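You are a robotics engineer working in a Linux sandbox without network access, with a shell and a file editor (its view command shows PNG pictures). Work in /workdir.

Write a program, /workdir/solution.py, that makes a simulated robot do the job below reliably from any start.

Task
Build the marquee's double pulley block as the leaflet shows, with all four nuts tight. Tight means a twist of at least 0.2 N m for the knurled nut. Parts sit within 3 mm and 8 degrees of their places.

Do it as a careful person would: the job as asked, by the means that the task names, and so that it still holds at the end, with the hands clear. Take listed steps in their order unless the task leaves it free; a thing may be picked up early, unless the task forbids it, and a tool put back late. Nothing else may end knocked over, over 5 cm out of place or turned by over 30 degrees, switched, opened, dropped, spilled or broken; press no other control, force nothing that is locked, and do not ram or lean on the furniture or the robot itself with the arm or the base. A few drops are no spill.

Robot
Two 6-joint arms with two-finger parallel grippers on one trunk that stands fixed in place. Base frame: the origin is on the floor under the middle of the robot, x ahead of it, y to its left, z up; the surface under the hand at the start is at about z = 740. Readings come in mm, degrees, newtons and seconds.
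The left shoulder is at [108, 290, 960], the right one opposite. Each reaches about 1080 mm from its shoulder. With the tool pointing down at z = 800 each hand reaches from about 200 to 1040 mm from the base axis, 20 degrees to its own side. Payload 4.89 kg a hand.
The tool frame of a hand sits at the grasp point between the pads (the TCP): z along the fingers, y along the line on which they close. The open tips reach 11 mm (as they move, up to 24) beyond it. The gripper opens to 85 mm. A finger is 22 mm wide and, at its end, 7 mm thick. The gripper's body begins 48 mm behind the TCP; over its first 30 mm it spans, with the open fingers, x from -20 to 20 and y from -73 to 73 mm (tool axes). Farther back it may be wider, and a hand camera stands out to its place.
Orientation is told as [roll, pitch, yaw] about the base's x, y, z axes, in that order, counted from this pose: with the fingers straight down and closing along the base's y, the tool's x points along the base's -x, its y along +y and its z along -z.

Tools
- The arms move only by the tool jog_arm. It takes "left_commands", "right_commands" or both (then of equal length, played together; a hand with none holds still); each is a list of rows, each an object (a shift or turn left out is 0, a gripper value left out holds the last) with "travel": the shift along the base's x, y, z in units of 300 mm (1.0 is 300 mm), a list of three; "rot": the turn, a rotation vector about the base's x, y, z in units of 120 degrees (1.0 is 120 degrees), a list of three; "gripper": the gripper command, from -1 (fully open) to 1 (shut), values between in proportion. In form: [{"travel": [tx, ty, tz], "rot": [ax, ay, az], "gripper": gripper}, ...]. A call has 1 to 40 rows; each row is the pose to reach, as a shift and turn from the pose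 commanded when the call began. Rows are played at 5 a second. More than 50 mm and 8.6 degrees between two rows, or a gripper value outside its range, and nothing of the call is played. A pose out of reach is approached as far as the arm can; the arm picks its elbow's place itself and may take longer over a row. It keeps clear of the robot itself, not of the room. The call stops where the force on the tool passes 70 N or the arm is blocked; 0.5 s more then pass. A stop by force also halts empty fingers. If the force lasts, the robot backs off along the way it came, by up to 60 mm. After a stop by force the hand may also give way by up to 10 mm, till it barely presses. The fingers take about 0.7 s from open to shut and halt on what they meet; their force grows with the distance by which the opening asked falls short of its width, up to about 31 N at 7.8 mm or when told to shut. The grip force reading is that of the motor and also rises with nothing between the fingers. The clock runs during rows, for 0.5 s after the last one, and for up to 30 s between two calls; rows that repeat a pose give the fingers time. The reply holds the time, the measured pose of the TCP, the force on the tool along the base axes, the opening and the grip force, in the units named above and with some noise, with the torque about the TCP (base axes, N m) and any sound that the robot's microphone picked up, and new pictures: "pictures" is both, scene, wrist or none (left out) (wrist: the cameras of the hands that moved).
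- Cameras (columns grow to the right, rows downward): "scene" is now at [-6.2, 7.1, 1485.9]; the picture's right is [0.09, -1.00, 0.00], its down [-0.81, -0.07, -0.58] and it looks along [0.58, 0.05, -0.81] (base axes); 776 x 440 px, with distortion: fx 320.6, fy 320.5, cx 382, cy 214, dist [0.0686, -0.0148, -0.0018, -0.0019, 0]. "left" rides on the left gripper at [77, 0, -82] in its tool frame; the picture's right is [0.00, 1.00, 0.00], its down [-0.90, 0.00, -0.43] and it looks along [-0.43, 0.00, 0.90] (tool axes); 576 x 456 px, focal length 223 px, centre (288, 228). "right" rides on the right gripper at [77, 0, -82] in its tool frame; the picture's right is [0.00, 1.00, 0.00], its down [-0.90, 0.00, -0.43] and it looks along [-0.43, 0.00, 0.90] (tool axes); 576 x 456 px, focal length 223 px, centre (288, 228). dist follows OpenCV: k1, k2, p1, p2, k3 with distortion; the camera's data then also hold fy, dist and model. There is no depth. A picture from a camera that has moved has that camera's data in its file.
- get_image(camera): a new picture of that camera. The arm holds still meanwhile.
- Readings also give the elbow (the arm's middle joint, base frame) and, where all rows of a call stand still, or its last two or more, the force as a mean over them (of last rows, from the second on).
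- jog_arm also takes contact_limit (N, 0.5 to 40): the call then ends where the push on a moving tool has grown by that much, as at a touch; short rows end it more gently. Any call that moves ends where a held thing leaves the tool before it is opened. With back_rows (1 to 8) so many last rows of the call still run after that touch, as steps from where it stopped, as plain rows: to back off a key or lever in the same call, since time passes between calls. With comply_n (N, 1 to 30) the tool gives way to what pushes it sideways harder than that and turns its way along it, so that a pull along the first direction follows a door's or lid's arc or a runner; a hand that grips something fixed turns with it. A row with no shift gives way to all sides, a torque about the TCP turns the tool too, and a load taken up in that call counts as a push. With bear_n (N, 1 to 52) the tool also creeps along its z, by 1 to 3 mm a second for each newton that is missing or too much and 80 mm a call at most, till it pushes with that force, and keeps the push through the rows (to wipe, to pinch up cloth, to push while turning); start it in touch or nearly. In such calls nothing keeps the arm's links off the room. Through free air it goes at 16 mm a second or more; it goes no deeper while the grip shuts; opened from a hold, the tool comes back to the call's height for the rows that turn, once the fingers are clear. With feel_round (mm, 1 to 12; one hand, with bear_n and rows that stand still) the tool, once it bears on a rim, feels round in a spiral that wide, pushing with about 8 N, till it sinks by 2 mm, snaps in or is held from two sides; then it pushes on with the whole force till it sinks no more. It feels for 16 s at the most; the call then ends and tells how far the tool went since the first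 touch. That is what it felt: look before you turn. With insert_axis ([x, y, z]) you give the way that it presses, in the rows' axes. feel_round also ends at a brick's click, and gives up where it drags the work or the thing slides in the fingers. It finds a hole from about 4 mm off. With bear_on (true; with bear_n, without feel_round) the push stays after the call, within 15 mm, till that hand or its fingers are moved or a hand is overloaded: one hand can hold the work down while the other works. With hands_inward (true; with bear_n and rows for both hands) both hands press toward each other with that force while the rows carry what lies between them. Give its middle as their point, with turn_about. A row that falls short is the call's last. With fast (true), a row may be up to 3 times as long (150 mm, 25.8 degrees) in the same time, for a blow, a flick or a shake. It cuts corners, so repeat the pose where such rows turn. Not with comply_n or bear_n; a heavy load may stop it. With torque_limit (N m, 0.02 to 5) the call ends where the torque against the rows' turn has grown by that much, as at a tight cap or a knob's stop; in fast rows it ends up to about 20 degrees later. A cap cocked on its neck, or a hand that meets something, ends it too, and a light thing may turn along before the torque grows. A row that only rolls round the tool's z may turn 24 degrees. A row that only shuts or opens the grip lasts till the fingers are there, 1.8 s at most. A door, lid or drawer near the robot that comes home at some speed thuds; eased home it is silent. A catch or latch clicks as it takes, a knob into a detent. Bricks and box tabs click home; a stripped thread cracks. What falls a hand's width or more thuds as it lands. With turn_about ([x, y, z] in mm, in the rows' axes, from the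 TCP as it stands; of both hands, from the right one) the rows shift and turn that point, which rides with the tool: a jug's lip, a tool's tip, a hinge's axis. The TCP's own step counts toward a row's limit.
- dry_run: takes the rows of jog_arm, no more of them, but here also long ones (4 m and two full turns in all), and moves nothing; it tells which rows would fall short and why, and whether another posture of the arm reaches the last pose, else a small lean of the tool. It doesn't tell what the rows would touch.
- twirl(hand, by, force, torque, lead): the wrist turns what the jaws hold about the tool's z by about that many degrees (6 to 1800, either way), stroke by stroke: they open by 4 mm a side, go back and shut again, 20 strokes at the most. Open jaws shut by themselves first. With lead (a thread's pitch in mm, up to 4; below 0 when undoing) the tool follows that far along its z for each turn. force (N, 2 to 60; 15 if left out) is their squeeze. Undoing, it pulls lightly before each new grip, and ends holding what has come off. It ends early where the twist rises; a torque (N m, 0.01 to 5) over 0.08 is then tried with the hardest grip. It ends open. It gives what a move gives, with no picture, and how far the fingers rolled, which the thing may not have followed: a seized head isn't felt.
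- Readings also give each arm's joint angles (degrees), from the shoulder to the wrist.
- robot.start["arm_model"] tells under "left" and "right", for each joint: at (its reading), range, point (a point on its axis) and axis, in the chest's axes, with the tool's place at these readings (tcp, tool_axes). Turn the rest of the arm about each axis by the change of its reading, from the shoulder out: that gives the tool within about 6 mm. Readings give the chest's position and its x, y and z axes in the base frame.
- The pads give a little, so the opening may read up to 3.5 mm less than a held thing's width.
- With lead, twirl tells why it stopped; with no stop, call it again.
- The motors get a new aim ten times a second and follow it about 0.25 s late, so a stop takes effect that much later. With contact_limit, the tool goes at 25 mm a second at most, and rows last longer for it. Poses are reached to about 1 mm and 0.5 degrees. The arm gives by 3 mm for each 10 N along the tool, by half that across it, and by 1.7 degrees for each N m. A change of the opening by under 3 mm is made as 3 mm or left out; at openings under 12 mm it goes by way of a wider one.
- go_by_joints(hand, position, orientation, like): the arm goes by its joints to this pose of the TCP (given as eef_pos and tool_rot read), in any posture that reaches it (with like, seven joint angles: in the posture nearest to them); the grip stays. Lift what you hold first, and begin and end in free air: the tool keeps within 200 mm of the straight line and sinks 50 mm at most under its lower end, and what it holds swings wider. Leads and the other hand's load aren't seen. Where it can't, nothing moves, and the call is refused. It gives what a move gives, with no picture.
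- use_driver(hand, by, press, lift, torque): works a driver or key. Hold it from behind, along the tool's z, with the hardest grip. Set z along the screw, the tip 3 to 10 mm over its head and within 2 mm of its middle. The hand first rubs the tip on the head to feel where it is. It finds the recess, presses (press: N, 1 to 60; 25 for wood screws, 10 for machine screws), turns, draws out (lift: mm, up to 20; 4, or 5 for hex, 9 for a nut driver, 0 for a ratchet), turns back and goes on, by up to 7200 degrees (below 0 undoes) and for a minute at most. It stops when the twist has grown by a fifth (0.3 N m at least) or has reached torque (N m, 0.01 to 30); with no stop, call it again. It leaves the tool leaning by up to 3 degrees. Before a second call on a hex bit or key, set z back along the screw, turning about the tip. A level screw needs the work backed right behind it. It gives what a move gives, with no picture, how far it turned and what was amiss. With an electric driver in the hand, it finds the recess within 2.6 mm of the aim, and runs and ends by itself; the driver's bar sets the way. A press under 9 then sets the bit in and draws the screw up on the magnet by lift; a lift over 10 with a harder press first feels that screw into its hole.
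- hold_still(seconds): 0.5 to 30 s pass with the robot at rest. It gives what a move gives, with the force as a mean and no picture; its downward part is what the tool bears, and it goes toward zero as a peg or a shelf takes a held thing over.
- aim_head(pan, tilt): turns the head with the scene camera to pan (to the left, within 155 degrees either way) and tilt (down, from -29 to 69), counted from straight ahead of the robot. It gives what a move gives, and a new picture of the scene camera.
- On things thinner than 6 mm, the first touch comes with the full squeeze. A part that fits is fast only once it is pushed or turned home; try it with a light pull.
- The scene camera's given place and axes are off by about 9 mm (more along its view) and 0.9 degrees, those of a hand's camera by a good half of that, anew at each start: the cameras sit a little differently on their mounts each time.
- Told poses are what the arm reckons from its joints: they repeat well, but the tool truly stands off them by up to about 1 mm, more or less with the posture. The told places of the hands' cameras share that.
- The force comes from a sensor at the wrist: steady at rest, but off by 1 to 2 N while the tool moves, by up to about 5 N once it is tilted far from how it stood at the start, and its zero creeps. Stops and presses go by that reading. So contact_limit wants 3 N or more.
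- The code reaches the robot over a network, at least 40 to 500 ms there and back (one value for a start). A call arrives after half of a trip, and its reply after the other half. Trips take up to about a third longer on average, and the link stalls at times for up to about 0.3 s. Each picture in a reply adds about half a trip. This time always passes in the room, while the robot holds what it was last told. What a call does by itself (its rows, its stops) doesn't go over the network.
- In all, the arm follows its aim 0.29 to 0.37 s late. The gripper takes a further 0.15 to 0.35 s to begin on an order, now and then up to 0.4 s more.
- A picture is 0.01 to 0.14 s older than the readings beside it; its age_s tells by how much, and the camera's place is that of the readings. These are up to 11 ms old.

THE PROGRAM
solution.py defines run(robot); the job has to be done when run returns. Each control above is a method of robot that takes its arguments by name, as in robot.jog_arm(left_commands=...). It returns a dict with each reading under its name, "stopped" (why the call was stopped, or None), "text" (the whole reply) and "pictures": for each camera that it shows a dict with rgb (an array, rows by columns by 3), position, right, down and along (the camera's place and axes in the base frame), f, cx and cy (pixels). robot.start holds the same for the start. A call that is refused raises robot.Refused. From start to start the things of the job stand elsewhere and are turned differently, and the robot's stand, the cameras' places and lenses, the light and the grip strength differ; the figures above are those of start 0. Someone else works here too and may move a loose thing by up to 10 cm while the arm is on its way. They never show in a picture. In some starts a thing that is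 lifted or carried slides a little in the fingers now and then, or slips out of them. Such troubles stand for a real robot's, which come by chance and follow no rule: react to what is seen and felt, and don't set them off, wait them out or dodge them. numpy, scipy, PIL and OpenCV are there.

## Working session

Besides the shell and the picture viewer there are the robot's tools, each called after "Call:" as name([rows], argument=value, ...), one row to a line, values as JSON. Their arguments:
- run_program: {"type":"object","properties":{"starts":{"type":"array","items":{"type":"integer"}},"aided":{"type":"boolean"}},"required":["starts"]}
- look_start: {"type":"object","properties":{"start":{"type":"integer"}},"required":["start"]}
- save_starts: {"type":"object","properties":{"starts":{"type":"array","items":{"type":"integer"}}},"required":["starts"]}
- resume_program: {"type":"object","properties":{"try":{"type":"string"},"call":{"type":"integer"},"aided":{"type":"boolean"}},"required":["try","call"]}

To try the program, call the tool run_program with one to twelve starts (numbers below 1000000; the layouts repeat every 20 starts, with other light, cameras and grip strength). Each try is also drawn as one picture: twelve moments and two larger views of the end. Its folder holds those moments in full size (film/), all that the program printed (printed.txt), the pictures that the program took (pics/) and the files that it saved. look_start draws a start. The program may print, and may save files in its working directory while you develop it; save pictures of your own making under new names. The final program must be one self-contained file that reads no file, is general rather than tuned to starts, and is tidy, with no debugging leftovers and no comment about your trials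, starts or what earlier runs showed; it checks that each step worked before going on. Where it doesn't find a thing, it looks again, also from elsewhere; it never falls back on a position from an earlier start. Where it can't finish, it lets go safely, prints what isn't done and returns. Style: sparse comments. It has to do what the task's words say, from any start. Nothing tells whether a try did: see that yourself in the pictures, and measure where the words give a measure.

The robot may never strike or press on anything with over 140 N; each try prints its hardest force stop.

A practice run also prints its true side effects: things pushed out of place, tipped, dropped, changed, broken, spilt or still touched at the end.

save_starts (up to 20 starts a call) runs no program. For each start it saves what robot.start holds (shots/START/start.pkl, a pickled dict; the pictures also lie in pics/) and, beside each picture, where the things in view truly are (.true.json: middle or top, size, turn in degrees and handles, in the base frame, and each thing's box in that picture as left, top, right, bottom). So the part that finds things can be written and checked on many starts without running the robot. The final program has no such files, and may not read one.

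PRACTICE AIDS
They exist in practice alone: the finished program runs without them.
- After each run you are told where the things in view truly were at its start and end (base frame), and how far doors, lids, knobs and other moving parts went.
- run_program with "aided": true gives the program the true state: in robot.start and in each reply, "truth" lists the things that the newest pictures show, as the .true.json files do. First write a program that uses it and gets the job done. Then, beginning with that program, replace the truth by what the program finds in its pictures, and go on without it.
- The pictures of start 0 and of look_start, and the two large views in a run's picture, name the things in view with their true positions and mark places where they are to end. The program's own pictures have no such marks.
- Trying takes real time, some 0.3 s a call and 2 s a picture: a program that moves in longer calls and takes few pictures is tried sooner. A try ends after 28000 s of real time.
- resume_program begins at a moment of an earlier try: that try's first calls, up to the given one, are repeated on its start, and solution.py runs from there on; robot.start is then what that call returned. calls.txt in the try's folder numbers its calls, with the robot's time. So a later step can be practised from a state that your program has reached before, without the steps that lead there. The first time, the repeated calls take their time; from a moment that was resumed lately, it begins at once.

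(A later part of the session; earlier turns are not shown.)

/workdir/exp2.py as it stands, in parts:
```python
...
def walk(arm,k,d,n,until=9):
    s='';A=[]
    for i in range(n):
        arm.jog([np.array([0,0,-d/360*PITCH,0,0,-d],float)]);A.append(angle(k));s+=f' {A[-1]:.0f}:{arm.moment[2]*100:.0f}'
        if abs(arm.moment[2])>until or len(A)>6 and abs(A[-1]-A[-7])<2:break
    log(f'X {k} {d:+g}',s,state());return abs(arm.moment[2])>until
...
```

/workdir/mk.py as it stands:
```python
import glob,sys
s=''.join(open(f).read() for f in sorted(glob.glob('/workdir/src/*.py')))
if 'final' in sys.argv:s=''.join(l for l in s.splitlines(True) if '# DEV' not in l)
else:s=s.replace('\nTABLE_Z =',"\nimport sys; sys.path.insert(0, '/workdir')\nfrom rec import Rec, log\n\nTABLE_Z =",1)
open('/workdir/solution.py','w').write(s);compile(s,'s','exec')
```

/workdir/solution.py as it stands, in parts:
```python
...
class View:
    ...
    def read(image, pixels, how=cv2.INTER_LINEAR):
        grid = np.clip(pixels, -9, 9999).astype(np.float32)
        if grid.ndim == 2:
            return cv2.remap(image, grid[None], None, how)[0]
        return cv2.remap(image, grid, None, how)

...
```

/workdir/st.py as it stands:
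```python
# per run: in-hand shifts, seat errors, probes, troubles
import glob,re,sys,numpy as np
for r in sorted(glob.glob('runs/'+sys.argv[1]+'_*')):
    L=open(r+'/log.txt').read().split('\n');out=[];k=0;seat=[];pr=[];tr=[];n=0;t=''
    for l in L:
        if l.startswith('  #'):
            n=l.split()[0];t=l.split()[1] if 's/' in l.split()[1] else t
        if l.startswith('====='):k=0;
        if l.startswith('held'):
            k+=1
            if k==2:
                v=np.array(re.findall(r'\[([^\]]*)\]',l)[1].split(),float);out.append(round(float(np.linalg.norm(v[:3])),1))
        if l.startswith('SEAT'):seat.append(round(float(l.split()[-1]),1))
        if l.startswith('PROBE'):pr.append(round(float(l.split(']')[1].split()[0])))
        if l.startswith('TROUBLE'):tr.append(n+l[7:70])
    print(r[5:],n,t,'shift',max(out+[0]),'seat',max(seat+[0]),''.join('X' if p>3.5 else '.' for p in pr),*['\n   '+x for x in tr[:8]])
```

Call:
run_program(starts=[40,43,46,48,49,51,52,53], aided=true)

```text
start 40: the program ran to its end; ended at 1005 s after 494 calls; force stops 0; side effects: none; picture: runs/024_start40/film.png
truly, at the start (base frame, mm): bolted cheek middle [673.0, 105.0, 779.0], turned -168.0 degrees; axle sleeve middle [613.0, 302.0, 758.0], turned -6.0 degrees; axle sleeve middle [354.0, 55.0, 758.0], turned -120.0 degrees; large sheave middle [451.0, 120.0, 748.0], turned 79.0 degrees; small sheave middle [409.0, 284.0, 748.0], turned 28.0 degrees; spacer middle [757.0, 289.0, 748.0], turned 45.0 degrees; spacer middle [524.0, 160.0, 748.0], turned 23.0 degrees; large sheave middle [433.0, 405.0, 748.0], turned -89.0 degrees; small sheave middle [368.0, 161.0, 748.0], turned 121.0 degrees; spacer middle [623.0, 230.0, 748.0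], turned 153.0 degrees; spacer middle [531.0, 85.0, 748.0], turned 106.0 degrees; eye plate middle [659.0, -202.0, 758.0], turned -93.0 degrees; drilled cheek middle [382.0, -68.0, 746.0], turned -146.0 degrees; knurled nut middle [612.0, -18.0, 747.0], turned -142.0 degrees; knurled nut middle [461.0, -236.0, 747.0], turned -84.0 degrees; knurled nut middle [357.0, -6.0, 747.0], turned 94.0 degrees
truly, at the end (base frame, mm): bolted cheek middle [686.0, 86.0, 779.0], turned -92.0 degrees; large sheave middle [686.0, 112.0, 781.0], turned 167.0 degrees; small sheave middle [684.0, 55.0, 760.0], turned 86.0 degrees; spacer middle [682.0, 4.0, 781.0], turned -109.0 degrees; large sheave middle [686.0, 112.0, 760.0], turned -41.0 degrees; small sheave middle [684.0, 55.0, 781.0], turned 179.0 degrees; spacer middle [683.0, 4.0, 760.0], turned 71.0 degrees; eye plate middle [686.0, 107.0, 771.0], turned -92.0 degrees; drilled cheek middle [685.0, 86.0, 796.0], turned -92.0 degrees; knurled nut middle [683.0, 3.0, 809.0], turned 138.0 degrees; knurled nut middle [685.0, 55.0, 809.0], turned 8.0 degrees; knurled nut middle [687.0, 112.0, 809.0], turned -168.0 degrees; knurled nut middle [689.0, 167.0, 809.0], turned 80.0 degrees
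The nut on bolt 1 took a twist of 0.38 N m.
The nut on bolt 2 took a twist of 0.35 N m.
The nut on bolt 3 took a twist of 0.38 N m.
The nut on bolt 4 took a twist of 0.35 N m.

start 43: the program ran to its end; ended at 1176 s after 542 calls; force stops 0; side effects: none; picture: runs/024_start43/film.png
truly, at the start (base frame, mm): bolted cheek middle [456.0, 123.0, 779.0], turned -77.0 degrees; axle sleeve middle [436.0, 390.0, 758.0], turned 66.0 degrees; axle sleeve middle [360.0, 249.0, 758.0], turned -100.0 degrees; large sheave middle [626.0, 235.0, 748.0], turned -140.0 degrees; small sheave middle [385.0, 480.0, 748.0], turned 104.0 degrees; spacer middle [325.0, 329.0, 748.0], turned 92.0 degrees; spacer middle [374.0, 78.0, 748.0], turned 83.0 degrees; large sheave middle [654.0, 495.0, 748.0], turned 107.0 degrees; small sheave middle [556.0, 354.0, 748.0], turned -108.0 degrees; spacer middle [339.0, -47.0, 748.0], turned -11.0 degrees; spacer middle [591.0, 59.0, 748.0], turned 70.0 degrees; eye plate middle [613.0, -144.0, 758.0], turned -102.0 degrees; drilled cheek middle [326.0, -216.0, 746.0], turned 44.0 degrees; knurled nut middle [384.0, -31.0, 747.0], turned 1.0 degrees; knurled nut middle [313.0, -116.0, 747.0], turned -15.0 degrees; knurled nut middle [321.0, 13.0, 747.0], turned 166.0 degrees
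truly, at the end (base frame, mm): bolted cheek middle [460.0, 126.0, 779.0], turned -83.0 degrees; large sheave middle [457.0, 152.0, 781.0], turned -153.0 degrees; large sheave middle [457.0, 152.0, 760.0], turned 124.0 degrees; eye plate middle [457.0, 147.0, 771.0], turned -83.0 degrees; drilled cheek middle [460.0, 126.0, 796.0], turned -83.0 degrees; knurled nut middle [457.0, 152.0, 809.0], turned 8.0 degrees; knurled nut middle [464.0, 95.0, 809.0], turned -32.0 degrees; knurled nut middle [471.0, 44.0, 809.0], turned 107.0 degrees; knurled nut middle [450.0, 206.0, 809.0], turned 77.0 degrees
Trying again: the spacer left the fingers.
Trying again: the eye plate left the fingers.
Trying again: the block isn't where it was.
The nut on bolt 1 took a twist of 0.29 N m.
The nut on bolt 2 took a twist of 0.33 N m.
The nut on bolt 3 took a twist of 0.31 N m.
The nut on bolt 4 took a twist of 0.34 N m.

start 46: the program ran to its end; ended at 1183 s after 546 calls; force stops 0; side effects: none; picture: runs/024_start46/film.png
truly, at the start (base frame, mm): bolted cheek middle [555.0, -43.0, 779.0], turned 4.0 degrees; axle sleeve middle [429.0, 284.0, 758.0], turned 167.0 degrees; axle sleeve middle [341.0, -54.0, 758.0], turned -4.0 degrees; large sheave middle [537.0, 289.0, 748.0], turned 89.0 degrees; small sheave middle [539.0, 385.0, 748.0], turned 178.0 degrees; spacer middle [299.0, 107.0, 748.0], turned -131.0 degrees; spacer middle [529.0, -177.0, 748.0], turned 39.0 degrees; large sheave middle [533.0, 81.0, 748.0], turned -55.0 degrees; small sheave middle [562.0, 157.0, 748.0], turned 95.0 degrees; spacer middle [360.0, 214.0, 748.0], turned 133.0 degrees; spacer middle [413.0, 112.0, 748.0], turned -14.0 degrees; eye plate middle [570.0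, -334.0, 758.0], turned -112.0 degrees; drilled cheek middle [332.0, -189.0, 755.0], turned 107.0 degrees; knurled nut middle [340.0, 30.0, 747.0], turned -66.0 degrees; knurled nut middle [337.0, -423.0, 747.0], turned -170.0 degrees; knurled nut middle [355.0, -157.0, 747.0], turned 147.0 degrees
truly, at the end (base frame, mm): bolted cheek middle [529.0, -21.0, 779.0], turned 87.0 degrees; large sheave middle [529.0, -46.0, 781.0], turned 136.0 degrees; large sheave middle [528.0, -46.0, 760.0], turned 13.0 degrees; spacer middle [525.0, -102.0, 781.0], turned 50.0 degrees; eye plate middle [528.0, -41.0, 771.0], turned 87.0 degrees; drilled cheek middle [529.0, -20.0, 796.0], turned 87.0 degrees; knurled nut middle [531.0, 10.0, 809.0], turned -12.0 degrees; knurled nut middle [526.0, -102.0, 809.0], turned 113.0 degrees; knurled nut middle [528.0, -47.0, 809.0], turned -147.0 degrees; knurled nut middle [533.0, 62.0, 809.0], turned -67.0 degrees; plate rest middle [523.0, -328.0, 748.0], turned -112.0 degrees
The nut on bolt 1 took a twist of 0.30 N m.
The nut on bolt 2 took a twist of 0.26 N m.
The nut on bolt 3 took a twist of 0.29 N m.
The nut on bolt 4 took a twist of 0.30 N m.

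start 48: the program ran to its end; ended at 1023 s after 487 calls; force stops 0; side effects: none; picture: runs/024_start48/film.png
truly, at the start (base frame, mm): bolted cheek middle [450.0, 266.0, 779.0], turned -94.0 degrees; axle sleeve middle [561.0, 170.0, 758.0], turned -41.0 degrees; axle sleeve middle [589.0, 226.0, 758.0], turned 158.0 degrees; large sheave middle [550.0, 364.0, 748.0], turned 168.0 degrees; small sheave middle [615.0, 98.0, 748.0], turned -136.0 degrees; spacer middle [314.0, 305.0, 748.0], turned -175.0 degrees; spacer middle [268.0, 172.0, 748.0], turned -104.0 degrees; large sheave middle [480.0, 101.0, 748.0], turned 32.0 degrees; small sheave middle [533.0, 547.0, 748.0], turned 116.0 degrees; spacer middle [411.0, 98.0, 748.0], turned 33.0 degrees; spacer middle [545.0, 283.0, 748.0], turned -85.0 degrees; eye plate middle [538.0, -112.0, 758.0], turned -79.0 degrees; drilled cheek middle [399.0, -161.0, 750.0], turned -164.0 degrees; knurled nut middle [351.0, -70.0, 747.0], turned -154.0 degrees; knurled nut middle [374.0, 20.0, 747.0], turned 4.0 degrees; knurled nut middle [274.0, 88.0, 747.0], turned -137.0 degrees
truly, at the end (base frame, mm): bolted cheek middle [448.0, 135.0, 779.0], turned -91.0 degrees; large sheave middle [448.0, 161.0, 781.0], turned -143.0 degrees; eye plate middle [448.0, 156.0, 771.0], turned -91.0 degrees; drilled cheek middle [448.0, 135.0, 796.0], turned -92.0 degrees; knurled nut middle [446.0, 52.0, 809.0], turned 147.0 degrees; knurled nut middle [449.0, 216.0, 809.0], turned 117.0 degrees; knurled nut middle [448.0, 161.0, 809.0], turned -97.0 degrees; knurled nut middle [447.0, 104.0, 809.0], turned -72.0 degrees
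The nut on bolt 1 took a twist of 0.34 N m.
The nut on bolt 2 took a twist of 0.36 N m.
The nut on bolt 3 took a twist of 0.37 N m.
The nut on bolt 4 took a twist of 0.33 N m.

start 49: the program ran to its end; ended at 1045 s after 503 calls; force stops 0; side effects: none; picture: runs/024_start49/film.png
truly, at the start (base frame, mm): bolted cheek middle [604.0, 166.0, 779.0], turned 118.0 degrees; axle sleeve middle [643.0, 309.0, 758.0], turned -138.0 degrees; axle sleeve middle [287.0, 164.0, 758.0], turned 91.0 degrees; large sheave middle [506.0, -50.0, 748.0], turned 45.0 degrees; small sheave middle [386.0, 101.0, 748.0], turned 16.0 degrees; spacer middle [566.0, 371.0, 748.0], turned -101.0 degrees; spacer middle [488.0, 181.0, 748.0], turned -4.0 degrees; large sheave middle [472.0, 341.0, 748.0], turned 154.0 degrees; small sheave middle [486.0, 245.0, 748.0], turned 30.0 degrees; spacer middle [386.0, 362.0, 748.0], turned -36.0 degrees; spacer middle [364.0, 19.0, 748.0], turned -72.0 degrees; eye plate middle [610.0, -228.0, 758.0], turned -85.0 degrees; drilled cheek middle [350.0, -320.0, 746.0], turned 66.0 degrees; knurled nut middle [484.0, 82.0, 747.0], turned 100.0 degrees; knurled nut middle [533.0, -418.0, 747.0], turned 85.0 degrees; knurled nut middle [316.0, 30.0, 747.0], turned -74.0 degrees
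truly, at the end (base frame, mm): bolted cheek middle [626.0, 140.0, 779.0], turned 85.0 degrees; large sheave middle [624.0, 114.0, 781.0], turned 21.0 degrees; large sheave middle [624.0, 114.0, 760.0], turned 90.0 degrees; eye plate middle [624.0, 120.0, 771.0], turned 85.0 degrees; drilled cheek middle [626.0, 140.0, 796.0], turned 85.0 degrees; knurled nut middle [619.0, 59.0, 809.0], turned -52.0 degrees; knurled nut middle [632.0, 223.0, 809.0], turned 172.0 degrees; knurled nut middle [624.0, 114.0, 809.0], turned -100.0 degrees; knurled nut middle [628.0, 171.0, 809.0], turned -97.0 degrees; plate rest middle [566.0, -245.0, 748.0], turned -85.0 degrees
Trying again: the block isn't where it was.
The nut on bolt 1 took a twist of 0.42 N m.
The nut on bolt 2 took a twist of 0.34 N m.
The nut on bolt 3 took a twist of 0.36 N m.
The nut on bolt 4 took a twist of 0.36 N m.

start 51: the program ran to its end; ended at 1209 s after 496 calls; force stops 0; side effects: none; picture: runs/024_start51/film.png
truly, at the start (base frame, mm): bolted cheek middle [605.0, 48.0, 779.0], turned -85.0 degrees; axle sleeve middle [576.0, -96.0, 758.0], turned 179.0 degrees; axle sleeve middle [500.0, -16.0, 758.0], turned 69.0 degrees; large sheave middle [467.0, 147.0, 748.0], turned -100.0 degrees; small sheave middle [789.0, 340.0, 748.0], turned 36.0 degrees; spacer middle [405.0, -111.0, 748.0], turned -53.0 degrees; spacer middle [523.0, 41.0, 748.0], turned -148.0 degrees; large sheave middle [426.0, 286.0, 748.0], turned 45.0 degrees; small sheave middle [419.0, 61.0, 748.0], turned -88.0 degrees; spacer middle [501.0, -124.0, 748.0], turned -160.0 degrees; spacer middle [527.0, 282.0, 748.0], turned -131.0 degrees; eye plate middle [641.0, -228.0, 758.0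], turned -90.0 degrees; drilled cheek middle [437.0, -364.0, 746.0], turned 5.0 degrees; knurled nut middle [449.0, -9.0, 747.0], turned 47.0 degrees; knurled nut middle [466.0, -68.0, 747.0], turned 45.0 degrees; knurled nut middle [420.0, -201.0, 747.0], turned 68.0 degrees
truly, at the end (base frame, mm): bolted cheek middle [608.0, 45.0, 779.0], turned -88.0 degrees; large sheave middle [608.0, 72.0, 781.0], turned -108.0 degrees; small sheave middle [610.0, 15.0, 781.0], turned 48.0 degrees; spacer middle [611.0, -38.0, 781.0], turned -101.0 degrees; large sheave middle [608.0, 72.0, 760.0], turned 16.0 degrees; small sheave middle [609.0, 15.0, 760.0], turned -106.0 degrees; spacer middle [611.0, -38.0, 760.0], turned 141.0 degrees; eye plate middle [608.0, 66.0, 771.0], turned -88.0 degrees; drilled cheek middle [608.0, 45.0, 796.0], turned -89.0 degrees; knurled nut middle [606.0, 126.0, 809.0], turned 91.0 degrees; knurled nut middle [611.0, -37.0, 809.0], turned -91.0 degrees; knurled nut middle [609.0, 15.0, 809.0], turned 66.0 degrees; knurled nut middle [607.0, 71.0, 809.0], turned -115.0 degrees; plate rest middle [595.0, -240.0, 748.0], turned -90.0 degrees
The nut on bolt 1 took a twist of 0.35 N m.
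The nut on bolt 2 took a twist of 0.35 N m.
The nut on bolt 3 took a twist of 0.33 N m.
The nut on bolt 4 took a twist of 0.34 N m.

start 52: the program ran to its end; ended at 1100 s after 533 calls; force stops 0; side effects: none; picture: runs/024_start52/film.png
truly, at the start (base frame, mm): bolted cheek middle [541.0, 51.0, 779.0], turned 56.0 degrees; axle sleeve middle [371.0, 50.0, 758.0], turned 20.0 degrees; axle sleeve middle [430.0, -48.0, 758.0], turned -81.0 degrees; large sheave middle [343.0, 288.0, 748.0], turned -94.0 degrees; small sheave middle [489.0, 248.0, 748.0], turned -52.0 degrees; spacer middle [405.0, 143.0, 748.0], turned 127.0 degrees; spacer middle [491.0, -212.0, 748.0], turned 153.0 degrees; large sheave middle [596.0, 261.0, 748.0], turned 107.0 degrees; small sheave middle [296.0, -24.0, 748.0], turned -41.0 degrees; spacer middle [312.0, 179.0, 748.0], turned -149.0 degrees; spacer middle [353.0, -298.0, 748.0], turned 126.0 degrees; eye plate middle [591.0, -322.0, 758.0], turned -87.0 degrees; drilled cheek middle [287.0, -147.0, 746.0], turned 141.0 degrees; knurled nut middle [415.0, -145.0, 747.0], turned -87.0 degrees; knurled nut middle [424.0, 28.0, 747.0], turned -93.0 degrees; knurled nut middle [610.0, -89.0, 747.0], turned -32.0 degrees
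truly, at the end (base frame, mm): bolted cheek middle [530.0, 59.0, 779.0], turned 86.0 degrees; large sheave middle [528.0, 34.0, 760.0], turned -98.0 degrees; small sheave middle [533.0, 91.0, 781.0], turned -36.0 degrees; large sheave middle [529.0, 33.0, 781.0], turned 73.0 degrees; eye plate middle [528.0, 38.0, 771.0], turned 86.0 degrees; drilled cheek middle [531.0, 59.0, 796.0], turned 86.0 degrees; knurled nut middle [536.0, 142.0, 809.0], turned -39.0 degrees; knurled nut middle [533.0, 90.0, 809.0], turned -43.0 degrees; knurled nut middle [524.0, -22.0, 809.0], turned -113.0 degrees; knurled nut middle [528.0, 33.0, 809.0], turned 86.0 degrees; plate rest middle [546.0, -336.0, 748.0], turned -87.0 degrees
Trying again: the block isn't where it was.
The nut on bolt 1 took a twist of 0.30 N m.
The nut on bolt 2 took a twist of 0.29 N m.
The nut on bolt 3 took a twist of 0.32 N m.
The nut on bolt 4 took a twist of 0.30 N m.

start 53: the program ran to its end; ended at 1306 s after 577 calls; force stops 0; side effects: none; picture: runs/024_start53/film.png
truly, at the start (base frame, mm): bolted cheek middle [558.0, 282.0, 779.0], turned 104.0 degrees; axle sleeve middle [469.0, 452.0, 758.0], turned -83.0 degrees; axle sleeve middle [760.0, 325.0, 758.0], turned 141.0 degrees; large sheave middle [681.0, 318.0, 748.0], turned -75.0 degrees; small sheave middle [512.0, 109.0, 748.0], turned -141.0 degrees; spacer middle [394.0, 250.0, 748.0], turned 75.0 degrees; spacer middle [399.0, 132.0, 748.0], turned 27.0 degrees; large sheave middle [456.0, 245.0, 748.0], turned 100.0 degrees; small sheave middle [675.0, 212.0, 748.0], turned -70.0 degrees; spacer middle [575.0, 16.0, 748.0], turned 69.0 degrees; spacer middle [582.0, 124.0, 748.0], turned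 161.0 degrees; eye plate middle [584.0, -217.0, 758.0], turned -75.0 degrees; drilled cheek middle [702.0, 48.0, 746.0], turned -90.0 degrees; knurled nut middle [369.0, -99.0, 747.0], turned 67.0 degrees; knurled nut middle [462.0, -33.0, 747.0], turned -6.0 degrees; knurled nut middle [367.0, -44.0, 747.0], turned 84.0 degrees
truly, at the end (base frame, mm): bolted cheek middle [559.0, 137.0, 779.0], turned 88.0 degrees; large sheave middle [558.0, 112.0, 760.0], turned -117.0 degrees; small sheave middle [560.0, 169.0, 760.0], turned -74.0 degrees; large sheave middle [559.0, 112.0, 781.0], turned 79.0 degrees; small sheave middle [560.0, 168.0, 781.0], turned -11.0 degrees; eye plate middle [559.0, 117.0, 771.0], turned 88.0 degrees; drilled cheek middle [559.0, 137.0, 796.0], turned 88.0 degrees; knurled nut middle [557.0, 56.0, 809.0], turned 9.0 degrees; knurled nut middle [561.0, 220.0, 809.0], turned 46.0 degrees; knurled nut middle [558.0, 111.0, 809.0], turned 92.0 degrees; knurled nut middle [560.0, 168.0, 809.0], turned -146.0 degrees; plate rest middle [542.0, -241.0, 748.0], turned -75.0 degrees
Trying again: the spacer left the fingers.
Trying again: the spacer left the fingers.
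Trying again: the spacer left the fingers.
The nut on bolt 1 took a twist of 0.41 N m.
The nut on bolt 2 took a twist of 0.42 N m.
The nut on bolt 3 took a twist of 0.37 N m.
The nut on bolt 4 took a twist of 0.36 N m.
```

```bash
cd /workdir && python ta.py 024_40 024_43 024_46 024_48 024_49 024_51 024_52 024_53 2>&1 | grep -E "END|^0" | head -60; python st.py 024 2>&1 | head -60
```

```text
024_40 0  END 0
024_40 1  #267:2027[10,2] #269:2128[9,2] END 2171
024_40 2  #302:2026[10,2] #304:2127[9,2] END 2176
024_40 3  #372:2030[10,2] #374:2131[9,2] END 2178
024_43 0  END 0
024_43 1  #311:2014[10,2] #431:2157[9,2] END 2170
024_43 2  #345:2007[10,2] #497:2164[9,2] END 2174
024_43 3  #415:2029[10,2] #417:2131[9,2] END 2176
024_46 0  #336:2027[10,2] #338:2128[9,2] #460:2176[10,2^] #461:2176[9,2^] #462:2177[10,2^] END 2175
024_46 1  #267:2028[10,2] #401:2153[9,2] END 2181
024_46 2  #300:2029[10,2] #302:2130[9,2] END 2173
024_46 3  END 0
024_48 0  #332:2028[10,2] #334:2130[9,2] END 2175
024_48 1  #264:2028[10,2] #395:2154[9,2] END 2169
024_48 2  END 0
024_48 3  #367:2031[10,2] #369:2132[9,2] END 2178
024_49 0  #333:2009[10,2] #424:2163[9,2] END 2178
024_49 1  #400:2110[9,2] END 2171
024_49 2  END 0
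024_49 3  #371:2023[10,2] #373:2123[9,2] END 2178
024_51 0  #342:2030[10,2] #344:2118[9,2] #432:2178[10,2^] #435:2178[9,2] #436:2179[10,2^] END 2178
024_51 1  END 0
024_51 2  #302:2030[10,2] #304:2131[9,2] END 2174
024_51 3  #382:2029[10,2] #384:2130[9,2] #489:2178[10,2^] END 2178
024_52 0  #337:1998[10,2] #445:2158[9,2] #457:2178[10,2^] #459:2178[9,2] END 2177
024_52 1  END 0
024_52 2  #299:2026[10,2] #301:2128[9,2] END 2176
024_52 3  #371:2029[10,2] #373:2130[9,2] END 2178
024_53 0  #435:2030[10,2] #437:2131[9,2] END 2177
024_53 1  #366:2028[10,2] #368:2117[9,2] END 2169
024_53 2  END 0
024_53 3  #471:2024[10,2] #473:2125[10,2] #559:2223[9,2] #568:2236[10,2^] #569:2237[10,3^] #570:2237[10,2^] #571:2238[10,3^] END 2238
024_start40 #494 1005s/2488 shift 0.4 seat 0.9 .....................
024_start43 #542 1176s/2972 shift 0.5 seat 1.3 ..................... 
   #117 the spacer left the fingers 
   #157 the eye plate left the fingers 
   #453 the block isn't where it was
024_start46 #546 1183s/3185 shift 0.5 seat 1.0 .............XX........
024_start48 #487 1022s/2515 shift 0.5 seat 0.9 .....................
024_start49 #503 1045s/2861 shift 0.7 seat 1.1 ..................XX..XX. 
   #469 the block isn't where it was
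024_start51 #496 1208s/2668 shift 0.4 seat 1.2 .............XX......XX..
024_start52 #533 1100s/2853 shift 0.1 seat 1.2 ...................XX.. 
   #499 the block isn't where it was
024_start53 #577 1306s/2878 shift 4.0 seat 1.1 ..................... 
   #124 the spacer left the fingers 
   #244 the spacer left the fingers 
   #267 the spacer left the fingers
```

View /workdir/runs/024_start43/film.png

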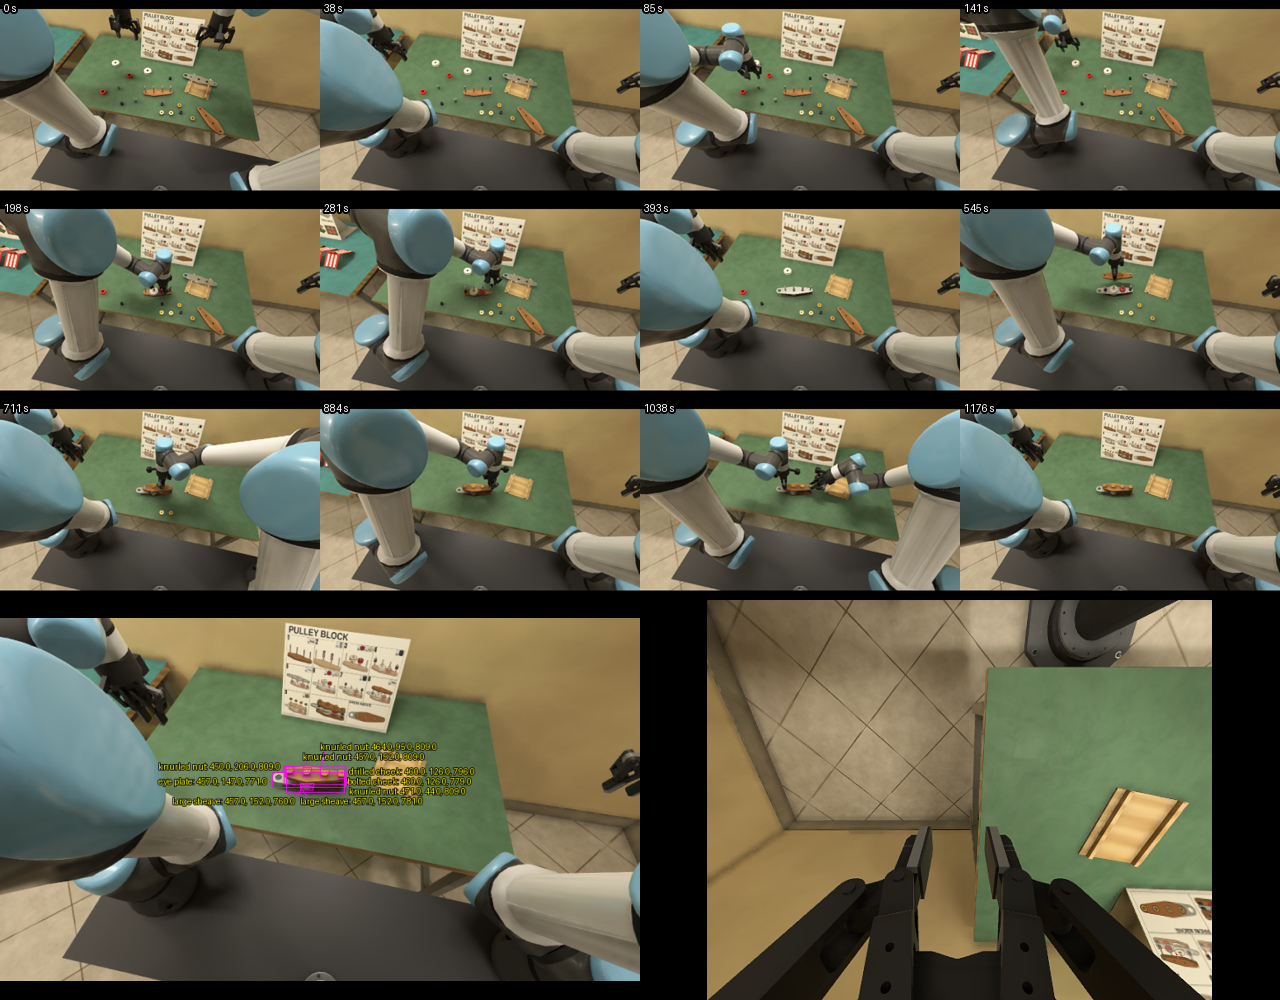

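```bash
cd /workdir && ./lg 024_43 448 462 210; echo; ./lg 024_49 464 476 210; echo; ./lg 024_52 494 506 210
```

```text
 #448 1006s/2055 l 5 0,0,-0 -> 452.8,150.1,828.2 -0.4,-0.1,61.4 F 0.6,0,-0.2 M -0.03,0.11,0 w 35.2 0 
X TWISTS [0.2 0.25 0.25 0.18 0.33 0.3 0.25 0.19 0.12 0.14 0.23 0.25 0.23 0.2 ] 0.01 0.0 True
 #449 1008s/2067 l 4 0,0,42.3 -> 452.6,150.8,870.7 -0.4,-0.1,61.4 F 0.16,-0.27,-0.25 M 0,0.12,-0.03 w 35.2 0 
stroke ((37.67346611510268), (90)) 24
 #450 1010s/2083 l 6 -11,54.5,-21.5 -> 441.9,204.8,848.8 0,0.2,78.3 F 1.03,-0.42,0.07 M 0.03,0.1,0.01 w 35.2 0 
 #451 pic left
block [453.51 150.94 740.16] -76.86 q 0.32 0.76
block [459.64 144.43 739.79] 101.65 q 0.24 0.86
block [472.84 43.06 739.62] 97.6 q 0.36 0.49
block [397.76 172.08 739.82] -47.52 q 0.06 1.0
 #452 1015s/2120 l 14 56.2,-80.3,91.5 -> 497.7,124.9,940.5 0.2,-0.2,0 F 0.29,-0.26,-0.28 M -0.01,0.06,-0.01 w 85.1 0 
 #453 pic left
block [457.26 151.47 739.84] -80.77 q 0.75 1.0
TROUBLE the block isn't where it was
 #454 1019s/2153 l 14 -98,395.2,79.7 -> 399.7,519.5,1020.2 0,0.2,0 F 0.42,-0.15,-0.33 M 0.14,0.13,-0.01 w 85.1 0 
 #455 1021s/2159 r 3 0,0,0 -> 476.9,31.1,831 0.1,45,-78.8 F 0.78,-1.46,0.82 M 0.08,0.06,0.03 w 34.8 0 
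 #456 1023s/2160 r 4 0,0,39.2 -> 476.8,30.9,870 0.1,45,-78.8 F 0.2,-0.64,0.51 M 0.04,-0.01,-0.05 w 34.8 0 
===== tighten 3
 #457 1024s/2162 r 4 -0.2,0.1,-5.2 -> 476.7,31.2,865.2 0.1,45,-80.8 F 0.39,-1.9,1.02 M 0.13,0.04,0 w 56.1 0 
 #458 pic right
block [457.76 150.94 740.51] -81.02 q 0.9 1.0
 #459 1026s/2165 r 3 0.1,-0.6,-14.4 -> 476.9,30.4,851.1 0.1,45,-80.8 F 0.9,-1.27,1.97 M -0.06,0.05,0.06 w 56.1 0 
 #460 1029s/2167 r 7 -0,0,-20.1 -> 476.9,30.3,830.6 0,45,-81.3 F 0.64,-1.06,1.6 M 0.02,0.04,0.02 w 56.1 0 
 #461 1031s/2176 r 3 0,0,0 -> 476.8,30.3,830.6 0,45,-81.3 F 0.4,-0.9,1.28 M 0,0.03,0.02 w 25.5 13 
stroke ((36.527412595565465), (120)) 24
 #462 1035s/2212 l 17 49.3,-314.6,-171.1 -> 449.1,205.3,849.1 -0.1,-0.2,108.5 F 0.97,-0.61,-0.08 M -0.03,0.13,0.03 w 35.6 0 

 #464 977s/2566 l 5 0,0,-0 -> 621.7,168.9,828.3 0,-0.1,48.1 F -0.2,-0.5,1.1 M 0.06,-0.03,-0.03 w 35.2 0 
X TWISTS [0.12 0.21 0.26 0.29 0.29 0.34 0.28 0.2 0.07 0.07 0.18 0.3 0.27 0.23] -0.01 -0.03 True
 #465 978s/2575 l 4 0,0,42.2 -> 621.6,168.9,870.5 0,-0.1,48.1 F -0.22,0.21,0.6 M 0.02,0.06,-0.02 w 35.2 0 
stroke ((35.71719779846467), (120)) 24
 #466 982s/2596 l 12 0.9,52.7,-21.5 -> 622.1,222.1,849.1 -0.2,0.2,113.2 F -0.52,-0.15,0.53 M 0.03,-0.14,0 w 35.2 0 
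 #467 pic left
block [623.43 113.16 739.63] 90.99 q 0.26 0.71
block [626.72 121.85 740.11] 87.86 q 0.28 0.68
block [632.45 164.61 739.97] -91.83 q 0.15 0.73
block [639.08 215.33 740.07] -101.46 q 0.15 0.84
 #468 987s/2628 l 19 38.6,-82,91.4 -> 661.6,139.9,940.2 0,-0.1,-0.2 F -0.43,0.03,0.35 M -0.04,-0.02,-0.02 w 85.2 0 
 #469 pic left
block [623.64 113.09 739.72] 86.23 q 0.63 1.0
TROUBLE the block isn't where it was
 #470 991s/2654 l 14 -261.3,379.9,79.8 -> 399.6,519.9,1019.8 -0.1,-0.1,-0.2 F -0.69,0.53,0.73 M 0.06,-0.03,-0.02 w 85.2 0 
 #471 993s/2658 r 3 0,0,0 -> 618.7,46.6,829.6 0.3,45.1,-90.9 F 0.67,-2.47,-0.1 M 0.29,0.07,0.12 w 35.2 0 
 #472 995s/2660 r 4 0,0,40.2 -> 618.5,46.7,869.8 0.3,45.1,-90.8 F 0.63,-2.55,-0.18 M 0.33,0.05,0.06 w 35.2 0 
===== tighten 0
 #473 996s/2661 r 4 0.5,-1.1,-5.2 -> 619,45.8,864.8 0.3,45.1,-93.6 F 0.49,-2.49,0.06 M 0.24,0.01,0.07 w 56.0 0 
 #474 pic right
block [623.09 114.18 739.94] 85.69 q 0.8 1.0
 #475 998s/2663 r 3 -1.1,1,-14.8 -> 618,47.2,850.4 0.3,45.2,-94.1 F 0.48,-2.5,-0.09 M 0.29,0.01,0.08 w 56.0 0 
 #476 1000s/2665 r 7 0,-0.2,-20.1 -> 617.9,46.5,829.8 0.3,45.2,-94.1 F 0.77,-2.48,0.25 M 0.23,0.09,0.13 w 56.0 0 

 #494 1032s/2604 l 5 0,0,-0 -> 527.2,89.9,828.3 0.2,-0.1,47.7 F 0.2,-0.4,-0.5 M 0.04,0.04,-0.02 w 35.3 0 
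X TWISTS [0.14 0.24 0.3 0.24 0.19 0.1 0.1 0.14 0.22 0.27 0.22 0.16 0.16 0.21] -0.01 -0.02 True
 #495 1034s/2610 l 4 0,0,42 -> 526.9,89.9,870.2 0.2,-0.1,47.7 F 0.4,-0.37,-1.55 M 0.06,0.07,-0.02 w 35.3 0 
stroke ((37.143254622319546), (120)) 24
 #496 1037s/2619 l 11 1.9,52.2,-21.8 -> 528.9,142.7,848.6 0.2,0.2,103.4 F 0.12,-0.48,-0.83 M 0.07,0,0.02 w 35.3 0 
 #497 pic left
block [527.69 33.59 739.55] 86.97 q 0.5 0.66
block [530.79 42.18 739.91] 87.95 q 0.26 0.65
block [535.31 87.97 739.76] 81.56 q 0.29 0.75
block [543.85 139.75 738.72] -98.94 q 0.28 0.76
 #498 1042s/2646 l 17 37.6,-82.1,91.4 -> 566.5,59.9,939.7 0.2,-0.1,0.1 F 0.19,-0.42,-1.37 M 0.05,0.02,0.01 w 85.1 0 
 #499 pic left
block [527.96 33.24 739.71] 85.83 q 0.88 1.0
TROUBLE the block isn't where it was
 #500 1046s/2680 l 14 -166.7,459.8,80.2 -> 400.1,520.4,1020.1 -0.1,0.2,0 F -0.04,-0.64,-1.03 M 0.21,0.08,0 w 85.1 0 
 #501 1048s/2687 r 3 0,0,0 -> 524.1,-35,830.6 0.1,45,-92 F -0.14,0.05,-1.91 M 0.2,0.02,0.06 w 35.3 0 
 #502 1050s/2689 r 4 0,0,39.6 -> 524.4,-35.2,870 0.1,45,-92 F -0.42,0.36,-2.43 M 0.19,0.01,0.01 w 35.3 0 
===== tighten 0
 #503 1051s/2690 r 4 -1.2,0.5,-5.3 -> 522.9,-35.3,864.8 0.1,45.1,-94.1 F 0.02,0.24,-2.05 M 0.2,0.06,0.08 w 56.3 0 
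 #504 pic right
block [528.78 32.67 740.06] 85.72 q 0.82 1.0
 #505 1053s/2693 r 3 0.7,-0.4,-14.7 -> 524.2,-35.3,850.1 0.1,45.1,-94.1 F 0.01,0.3,-2 M 0.15,0.03,0.05 w 56.3 0 
 #506 1055s/2694 r 7 -0.1,0,-20 -> 524,-35.2,830.6 0.1,45.1,-94.1 F -0.11,0.16,-1.91 M 0.16,0.03,0.05 w 56.3 0 
```

```bash
cd /workdir && for s in 40 43 46 48 49 51 52 53; do echo $s; grep "^X TWISTS" runs/024_start$s/log.txt; done; cat st.py
```

```text
40
X TWISTS [0.15 0.18 0.21 0.2  0.15 0.2  0.25 0.31 0.3  0.27 0.18 0.17 0.26 0.34] -0.01 -0.01 True
X TWISTS [0.2  0.14 0.11 0.22 0.28 0.32 0.24 0.18 0.18 0.28 0.35] -0.03 -0.03 True
X TWISTS [0.21 0.16 0.08 0.22 0.27 0.32 0.28 0.26 0.2  0.19 0.32 0.34 0.38] 0.01 0.0 True
X TWISTS [0.18 0.22 0.19 0.14 0.18 0.29 0.32 0.31 0.23 0.18 0.22 0.28 0.35 0.29] 0.0 0.0 True
43
X TWISTS [0.2  0.25 0.25 0.18 0.33 0.3  0.25 0.19 0.12 0.14 0.23 0.25 0.23 0.2 ] 0.01 0.0 True
X TWISTS [0.26 0.22 0.18 0.1  0.18 0.3  0.27 0.23 0.17 0.2  0.27 0.29 0.27 0.2 ] 0.01 0.0 True
X TWISTS [0.2  0.24 0.3  0.24 0.17 0.13 0.11 0.2  0.15 0.26 0.18 0.12 0.18 0.28] -0.01 -0.01 True
X TWISTS [0.32 0.25 0.2  0.13 0.1  0.17 0.24 0.24 0.18 0.14 0.2  0.27 0.31 0.22] -0.02 -0.01 True
46
X TWISTS [0.18 0.16 0.11 0.17 0.2  0.24 0.27 0.23 0.2  0.17 0.2  0.27 0.28 0.23] 0.02 0.02 True
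X TWISTS [0.23 0.18 0.16 0.23 0.29 0.25 0.22 0.17 0.12 0.16 0.26 0.29 0.23 0.2 ] 0.02 0.03 True
X TWISTS [0.14 0.18 0.21 0.26 0.26 0.23 0.23 0.2  0.21 0.26 0.32 0.24 0.18 0.15] 0.01 0.02 True
X TWISTS [0.15 0.2  0.25 0.17 0.15 0.2  0.25 0.3  0.24 0.2  0.18 0.12 0.19 0.25] 0.01 0.01 True
X TWISTS [0.13 0.18 0.2  0.23 0.28 0.14 0.19 0.16 0.2  0.24 0.25 0.2  0.18 0.14] 0.01 0.01 True
X TWISTS [0.17 0.26 0.3  0.25 0.17 0.15 0.14 0.19 0.27 0.24 0.2  0.18 0.19 0.25] 0.0 0.0 True
48
X TWISTS [0.15 0.18 0.18 0.19 0.26 0.27 0.34] -0.03 -0.01 True
X TWISTS [0.11 0.21 0.21 0.15 0.12 0.17 0.24 0.26 0.22 0.16 0.18 0.25 0.31 0.3 ] -0.03 -0.02 True
X TWISTS [0.12 0.18 0.17 0.15 0.18 0.25 0.28 0.3  0.26 0.22 0.21 0.25 0.33 0.37] 0.02 -0.02 True
X TWISTS [0.14 0.22 0.33 0.23 0.19 0.13 0.19 0.27 0.27 0.26 0.2  0.12 0.26 0.33] 0.01 0.0 True
49
X TWISTS [0.15 0.17 0.22 0.25 0.3  0.33 0.28 0.25 0.15 0.12 0.17 0.3  0.29 0.22] 0.0 -0.01 True
X TWISTS [0.14 0.23 0.24 0.31 0.4 ] -0.01 -0.02 True
X TWISTS [0.12 0.21 0.26 0.29 0.29 0.34 0.28 0.2  0.07 0.07 0.18 0.3  0.27 0.23] -0.01 -0.03 True
X TWISTS [0.1  0.11 0.14 0.23 0.24 0.3  0.27 0.19 0.14 0.2  0.31 0.34 0.27 0.22] -0.01 -0.02 True
51
X TWISTS [0.2  0.22 0.16 0.09 0.14 0.23 0.27 0.26 0.22 0.17 0.1  0.25 0.32 0.31] -0.02 -0.03 True
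X TWISTS [0.1  0.15 0.18 0.21 0.24 0.31 0.32 0.25 0.2  0.16 0.1  0.18 0.26 0.29] -0.03 -0.03 True
X TWISTS [0.11 0.14 0.23 0.27 0.24 0.18 0.22 0.28 0.33 0.28 0.18 0.19 0.11 0.17] 0.0 0.0 True
X TWISTS [0.21 0.21 0.21 0.27 0.31 0.34 0.32 0.24 0.17 0.12 0.05 0.27 0.3  0.25] 0.0 0.0 True
52
X TWISTS [0.13 0.17 0.17 0.2  0.24 0.16 0.17 0.2  0.15 0.18 0.17 0.2  0.26 0.21] 0.02 0.02 True
X TWISTS [0.2  0.16 0.23 0.29 0.31 0.24 0.2  0.13 0.14 0.24 0.27 0.22 0.18 0.16] 0.02 0.01 True
X TWISTS [0.09 0.13 0.17 0.13 0.16 0.09 0.26 0.29 0.31 0.26 0.19 0.13 0.13 0.22] 0.01 0.01 True
X TWISTS [0.14 0.24 0.3  0.24 0.19 0.1  0.1  0.14 0.22 0.27 0.22 0.16 0.16 0.21] -0.01 -0.02 True
X TWISTS [0.15 0.14 0.19 0.25 0.28 0.31 0.24 0.19 0.07 0.13 0.23 0.24 0.24 0.18] 0.01 0.0 True
53
X TWISTS [0.14 0.23 0.28 0.32 0.39] -0.02 -0.03 True
X TWISTS [0.18 0.27 0.28 0.23 0.18 0.15 0.21 0.32 0.3  0.23 0.16 0.2  0.29 0.38] -0.03 -0.03 True
X TWISTS [0.19 0.26 0.22 0.25 0.3  0.33 0.4 ] 0.03 0.03 True
X TWISTS [0.21 0.29 0.34 0.35 0.3  0.24 0.19 0.32 0.38 0.39] 0.03 0.03 True
# per run: in-hand shifts, seat errors, probes, troubles
import glob,re,sys,numpy as np
for r in sorted(glob.glob('runs/'+sys.argv[1]+'_*')):
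    L=open(r+'/log.txt').read().split('\n');out=[];k=0;seat=[];pr=[];tr=[];n=0;t=''
    for l in L:
        if l.startswith('  #'):
            n=l.split()[0];t=l.split()[1] if 's/' in l.split()[1] else t
        if l.startswith('====='):k=0;
        if l.startswith('held'):
            k+=1
            if k==2:
                v=np.array(re.findall(r'\[([^\]]*)\]',l)[1].split(),float);out.append(round(float(np.linalg.norm(v[:3])),1))
        if l.startswith('SEAT'):seat.append(round(float(l.split()[-1]),1))
        if l.startswith('PROBE'):pr.append(round(float(l.split(']')[1].split()[0])))
        if l.startswith('TROUBLE'):tr.append(n+l[7:70])
    print(r[5:],n,t,'shift',max(out+[0]),'seat',max(seat+[0]),''.join('X' if p>3.5 else '.' for p in pr),*['\n   '+x for x in tr[:8]])
```

```bash
cd /workdir && cp -r src src_bak5 && python mk.py final && awk 'length>120{print FNR": "length": "$0}' solution.py; python -m pyflakes solution.py 2>&1 | head; python - <<'E'
import ast,re
s=open('/workdir/solution.py').read();t=ast.parse(s)
names=[n.name for n in ast.walk(t) if isinstance(n,(ast.FunctionDef,ast.ClassDef))]
names+=[x.id for n in t.body if isinstance(n,ast.Assign) for g in n.targets for x in ast.walk(g) if isinstance(x,ast.Name)]
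names+=[n.attr for n in ast.walk(t) if isinstance(n,ast.Attribute) and isinstance(n.ctx,ast.Store)]
print([n for n in sorted(set(names)) if len(re.findall(r'\b'+n+r'\b',s))<2])
for f in ast.walk(t):
    if isinstance(f,ast.FunctionDef):
        st={n.id for n in ast.walk(f) if isinstance(n,ast.Name) and isinstance(n.ctx,ast.Store)}|{a.arg for a in f.args.args}
        ld={n.id for n in ast.walk(f) if isinstance(n,ast.Name) and isinstance(n.ctx,ast.Load)}
        if st-ld-{'_','self'}:print(f.name,st-ld-{'_','self'})
E
grep -n "#" solution.py; wc solution.py; cat ed.py
```

```text
564: 121:     return max(fits, key=lambda r: r.score + bool(r.score) * np.mean([view.likeness(r) for view in views]), default=None)
568: 131:     found = [thing for view, foot in product(views, feet) for thing in seek(view, kind, point, 130, view.arm.table + foot, most=2)]
890: 121:         self.jog([part * np.array([0, 0, -sink, 0, 0, -angle]) for part in [*parts, 1]], width, fast=step > 8, **options)
933: 123: PECKS = [(0, 0), (-1, 0), (1, 0), (0, 1), (0, -1), (-1.3, 1.3), (1.3, -1.3), (1.3, 1.3), (-1.3, -1.3), (-2.2, 0), (2.2, 0)]
1114: 127:             plans = [(*self.plan(thing, None if fallen else goal, self.arms), thing) for thing in fallen or bench.all_of(kind)]
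1185: 121:         fits = [refine(held.at(view.tool @ held.pose), [view], STANDING if held.kind.round else LOOSE) for view in views]
1208: 135:                 if (arm.reaches(place[:3, 3], 20) and self.rate(arm, laid.pose @ inverse(held.pose), round(arm.width) + 10, solids) > 3
1290: 122:             fit = max((refine(model.at(raised(seat, gap)), [view], play, [block]) for gap in gaps), key=lambda f: f.score)
1432: 126:         goal = next((pose for pose in places if all(handy(frame(step) @ pose) for step in ((15, 15, 0), (15, -15, 0)))), None)
python3.13: No module named pyflakes
[]
edges {'eye'}
19:# ---------------------------------------------------------------- geometry
128:# the eye plate's rest, in the frame of the plate as it lies on it
264:# ---------------------------------------------------------------- pictures
456:# ---------------------------------------------------------------- finding things
630:# ---------------------------------------------------------------- the table and what is on it
786:# ---------------------------------------------------------------- arms
920:# ---------------------------------------------------------------- the job
923:# part, bolt, height of its foot over that of the block
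957:    # A slanted grip can stand a lying ring up; the others only carry it to where there is room for that.
996:    # -------- looking round
1071:    # -------- planning
1128:    # -------- taking
1268:    # -------- fitting
1371:    # -------- nuts
1505:            # Weak fingers slip early. The nut turns on more easily while the cheek under it is held.
 1555  9095 74715 solution.py
def sub(f,a,b):
    f='/workdir/src/'+[x for x in __import__('os').listdir('/workdir/src') if x[0]==f][0]
    s=open(f).read();assert s.count(a)==1,(f,a,s.count(a));open(f,'w').write(s.replace(a,b))
def span(f,a,b,new):
    """replace from a up to (not including) b"""
    f='/workdir/src/'+[x for x in __import__('os').listdir('/workdir/src') if x[0]==f][0]
    s=open(f).read();assert s.count(a)==1,(f,a,s.count(a));i=s.index(a);j=s.index(b,i+1) if b else len(s);open(f,'w').write(s[:i]+new+s[j:])
```

```bash
cd /workdir && sed -n 1196,1214p solution.py; grep -l "left the fingers\|doesn't sit\|no longer" runs/*/printed.txt | xargs -I{} sh -c 'echo {} $(grep -c "left the fingers" {}) $(grep -c "doesn.t sit" {}) $(grep -c "no longer" {})'; ./lg 024_53 120 140 200
```

```text
            arm.go(raised(arm.aim, CRUISE - arm.aim[2, 3]), stride=30)

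    def place_for(self, arm, suits):
        """The held part at the nearest free place of the table that suits, or None."""
        bench, held, solids = self.bench, arm.held, self.bench.solids()
        kind, now, lean = held.kind, arm.pose @ held.pose, tilt_of(held.pose)
        yaws = yaw_of(now) + np.array([0, 30, -30, 60, -60, 90, -90] + [120, -120, 150, -150, 180] * bool(lean > 20))
        for margin in (40, 24, 12)[int(lean < 20):]:
            for place in bench.floor.free_places(kind, solids, now[:3, 3], yaws, margin):
                laid = Thing(kind, place)
                if kind.round and lean > 70:
                    laid = Ring.around(kind, place[:3, 3] + (0, 0, kind.radius), yaw_of(place), 90)
                if (arm.reaches(place[:3, 3], 20) and self.rate(arm, laid.pose @ inverse(held.pose), round(arm.width) + 10, solids) > 3
                        and (self.plan(laid, None, self.arms)[0] > 6 if isinstance(laid, Ring) else suits(place))):
                    return laid
        return None

    def set_down(self, arm, suits=lambda pose: True):
        bench, held = self.bench, arm.held
runs/007_start20/printed.txt 0 0 2
runs/007_start23/printed.txt 0 0 2
runs/011_start21/printed.txt 0 0 1
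runs/011_start26/printed.txt 0 0 1
runs/011_start35/printed.txt 0 0 1
runs/011_start37/printed.txt 0 1 0
runs/014_start24/printed.txt 1 0 0
runs/018_start22/printed.txt 0 0 1
runs/018_start24/printed.txt 1 1 0
runs/018_start25/printed.txt 0 0 1
runs/018_start27/printed.txt 1 0 0
runs/018_start37/printed.txt 1 0 1
runs/019_start24/printed.txt 1 0 0
runs/020_start38/printed.txt 0 1 0
runs/024_start43/printed.txt 2 0 0
runs/024_start53/printed.txt 3 0 0
 #120 259s/335 l 5 0.8,-0.4,-79.4 -> 574.6,16.8,790.4 -0.1,-0.1,-29.9 F 0.6,0.17,-0.58 M -0.09,-0.01,0.02 w 30.5 0 
 #121 pic left
found spacer [574.81 16.7 739.72 -0. -0. -0. ] 0.95 1.0
 #122 262s/338 l 7 0.2,0.1,-23.9 -> 575.1,16.7,766.3 -0.1,-0.1,-29.9 F 0.24,0.46,-0.07 M -0.08,0.04,0.02 w 30.5 0 
 #123 264s/339 l 3 0,0,0 -> 575.1,16.7,766.3 -0.1,-0.1,-29.9 F 0.08,0.51,0.23 M -0.06,0.02,0.02 w 19.7 37 
 #124 266s/342 l 22 -36.2,347.1,103.5 -> 565.8,99.7,869.8 0,-0.1,1.8 F -0.1,0.1,-0.3 M -0.01,-0.02,0.03 w 0.0 30 STOP 9 : the held thing left the tool ['heard: thud']
TROUBLE the spacer left the fingers
 #125 268s/343 l 3 0,0,0 -> 565.7,99.6,870 0.2,-0.1,1.8 F 0.15,0.1,-0.22 M -0.02,0.06,0.02 w 0.0 30 
 #126 270s/344 l 3 0,0,0 -> 565.7,99.6,870 0.2,-0.1,1.8 F 0.15,0.07,-0.21 M -0.01,0.02,0.02 w 10.1 0 
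===== spacer [109. 0. 12.]
 #127 272s/347 l 8 -27,263.9,0.3 -> 538.4,363.9,870.1 -0.1,0,9.2 F 0.03,0.98,-0.06 M -0.01,0.04,0.02 w 84.7 0 
 #128 pic left
block [564.36 257.81 739.48] 103.59 q 0.88 1.0
GAP [ 0. -0. 4.94 -0. -0. 0. ] 0.18 0.19 0.88
GAP [ 0.01 -0. 34.17 -0. -0. 0. ] 0.25 0.23 0.89
 #129 276s/350 l 9 0.1,-0.1,-0 -> 538.5,363.7,870.2 -0.1,-0.1,-40.8 F 0.38,-0.13,-0.48 M 0.02,0.07,0.01 w 84.7 0 
 #130 pic left
block [564.35 257.48 739.65] 103.68 q 0.86 0.9
GAP [ 0. -0. 2.37 0. 0. -0. ] 0.16 0.16 0.89
GAP [ 0.02 -0. 45.4 0. 0. 0. ] 0.26 0.25 0.95
 #131 281s/354 l 16 0.1,-0,-0 -> 538.6,363.8,870.3 0,-0.1,59.2 F 0.29,0.18,-0.29 M -0.07,0,0.02 w 84.7 0 
 #132 pic left
block [564.23 257.77 739.71] 103.57 q 0.82 0.98
GAP [ 0. -0. -1.11 0. 0. -0. ] 0.23 0.21 0.89
GAP [ 0.01 -0. 15.89 -0. -0. -0. ] 0.19 0.19 0.89
 #133 285s/358 l 10 57,-264,19.9 -> 595.8,99.3,890.1 0.1,0.2,0.2 F 0.2,-0.11,-0.25 M -0.07,0.07,0.02 w 84.7 0 
 #134 pic left
 #135 289s/362 l 13 -133.4,109.3,-10 -> 462.1,208.8,879.8 -0.3,-0.1,-80.7 F 0.23,0.39,-0.16 M -0.03,0.09,0.01 w 84.7 0 
 #136 pic left
 #137 292s/365 l 11 0,-0,0.1 -> 462.1,208.8,879.9 -0.2,-0.1,-10.8 F 0.58,0.3,-0.09 M -0.07,0.06,0.02 w 84.7 0 
 #138 pic left
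 #139 296s/369 l 11 0,-0,0 -> 462.2,208.8,879.8 -0.2,-0.1,59.4 F 0.39,0.19,-0.17 M -0.07,0.02,0.01 w 84.7 0 
 #140 pic left
EXAMINE spacer [462.28 208.78 880. ] [464.82 229.72 760.91] 17.08 0.24
```

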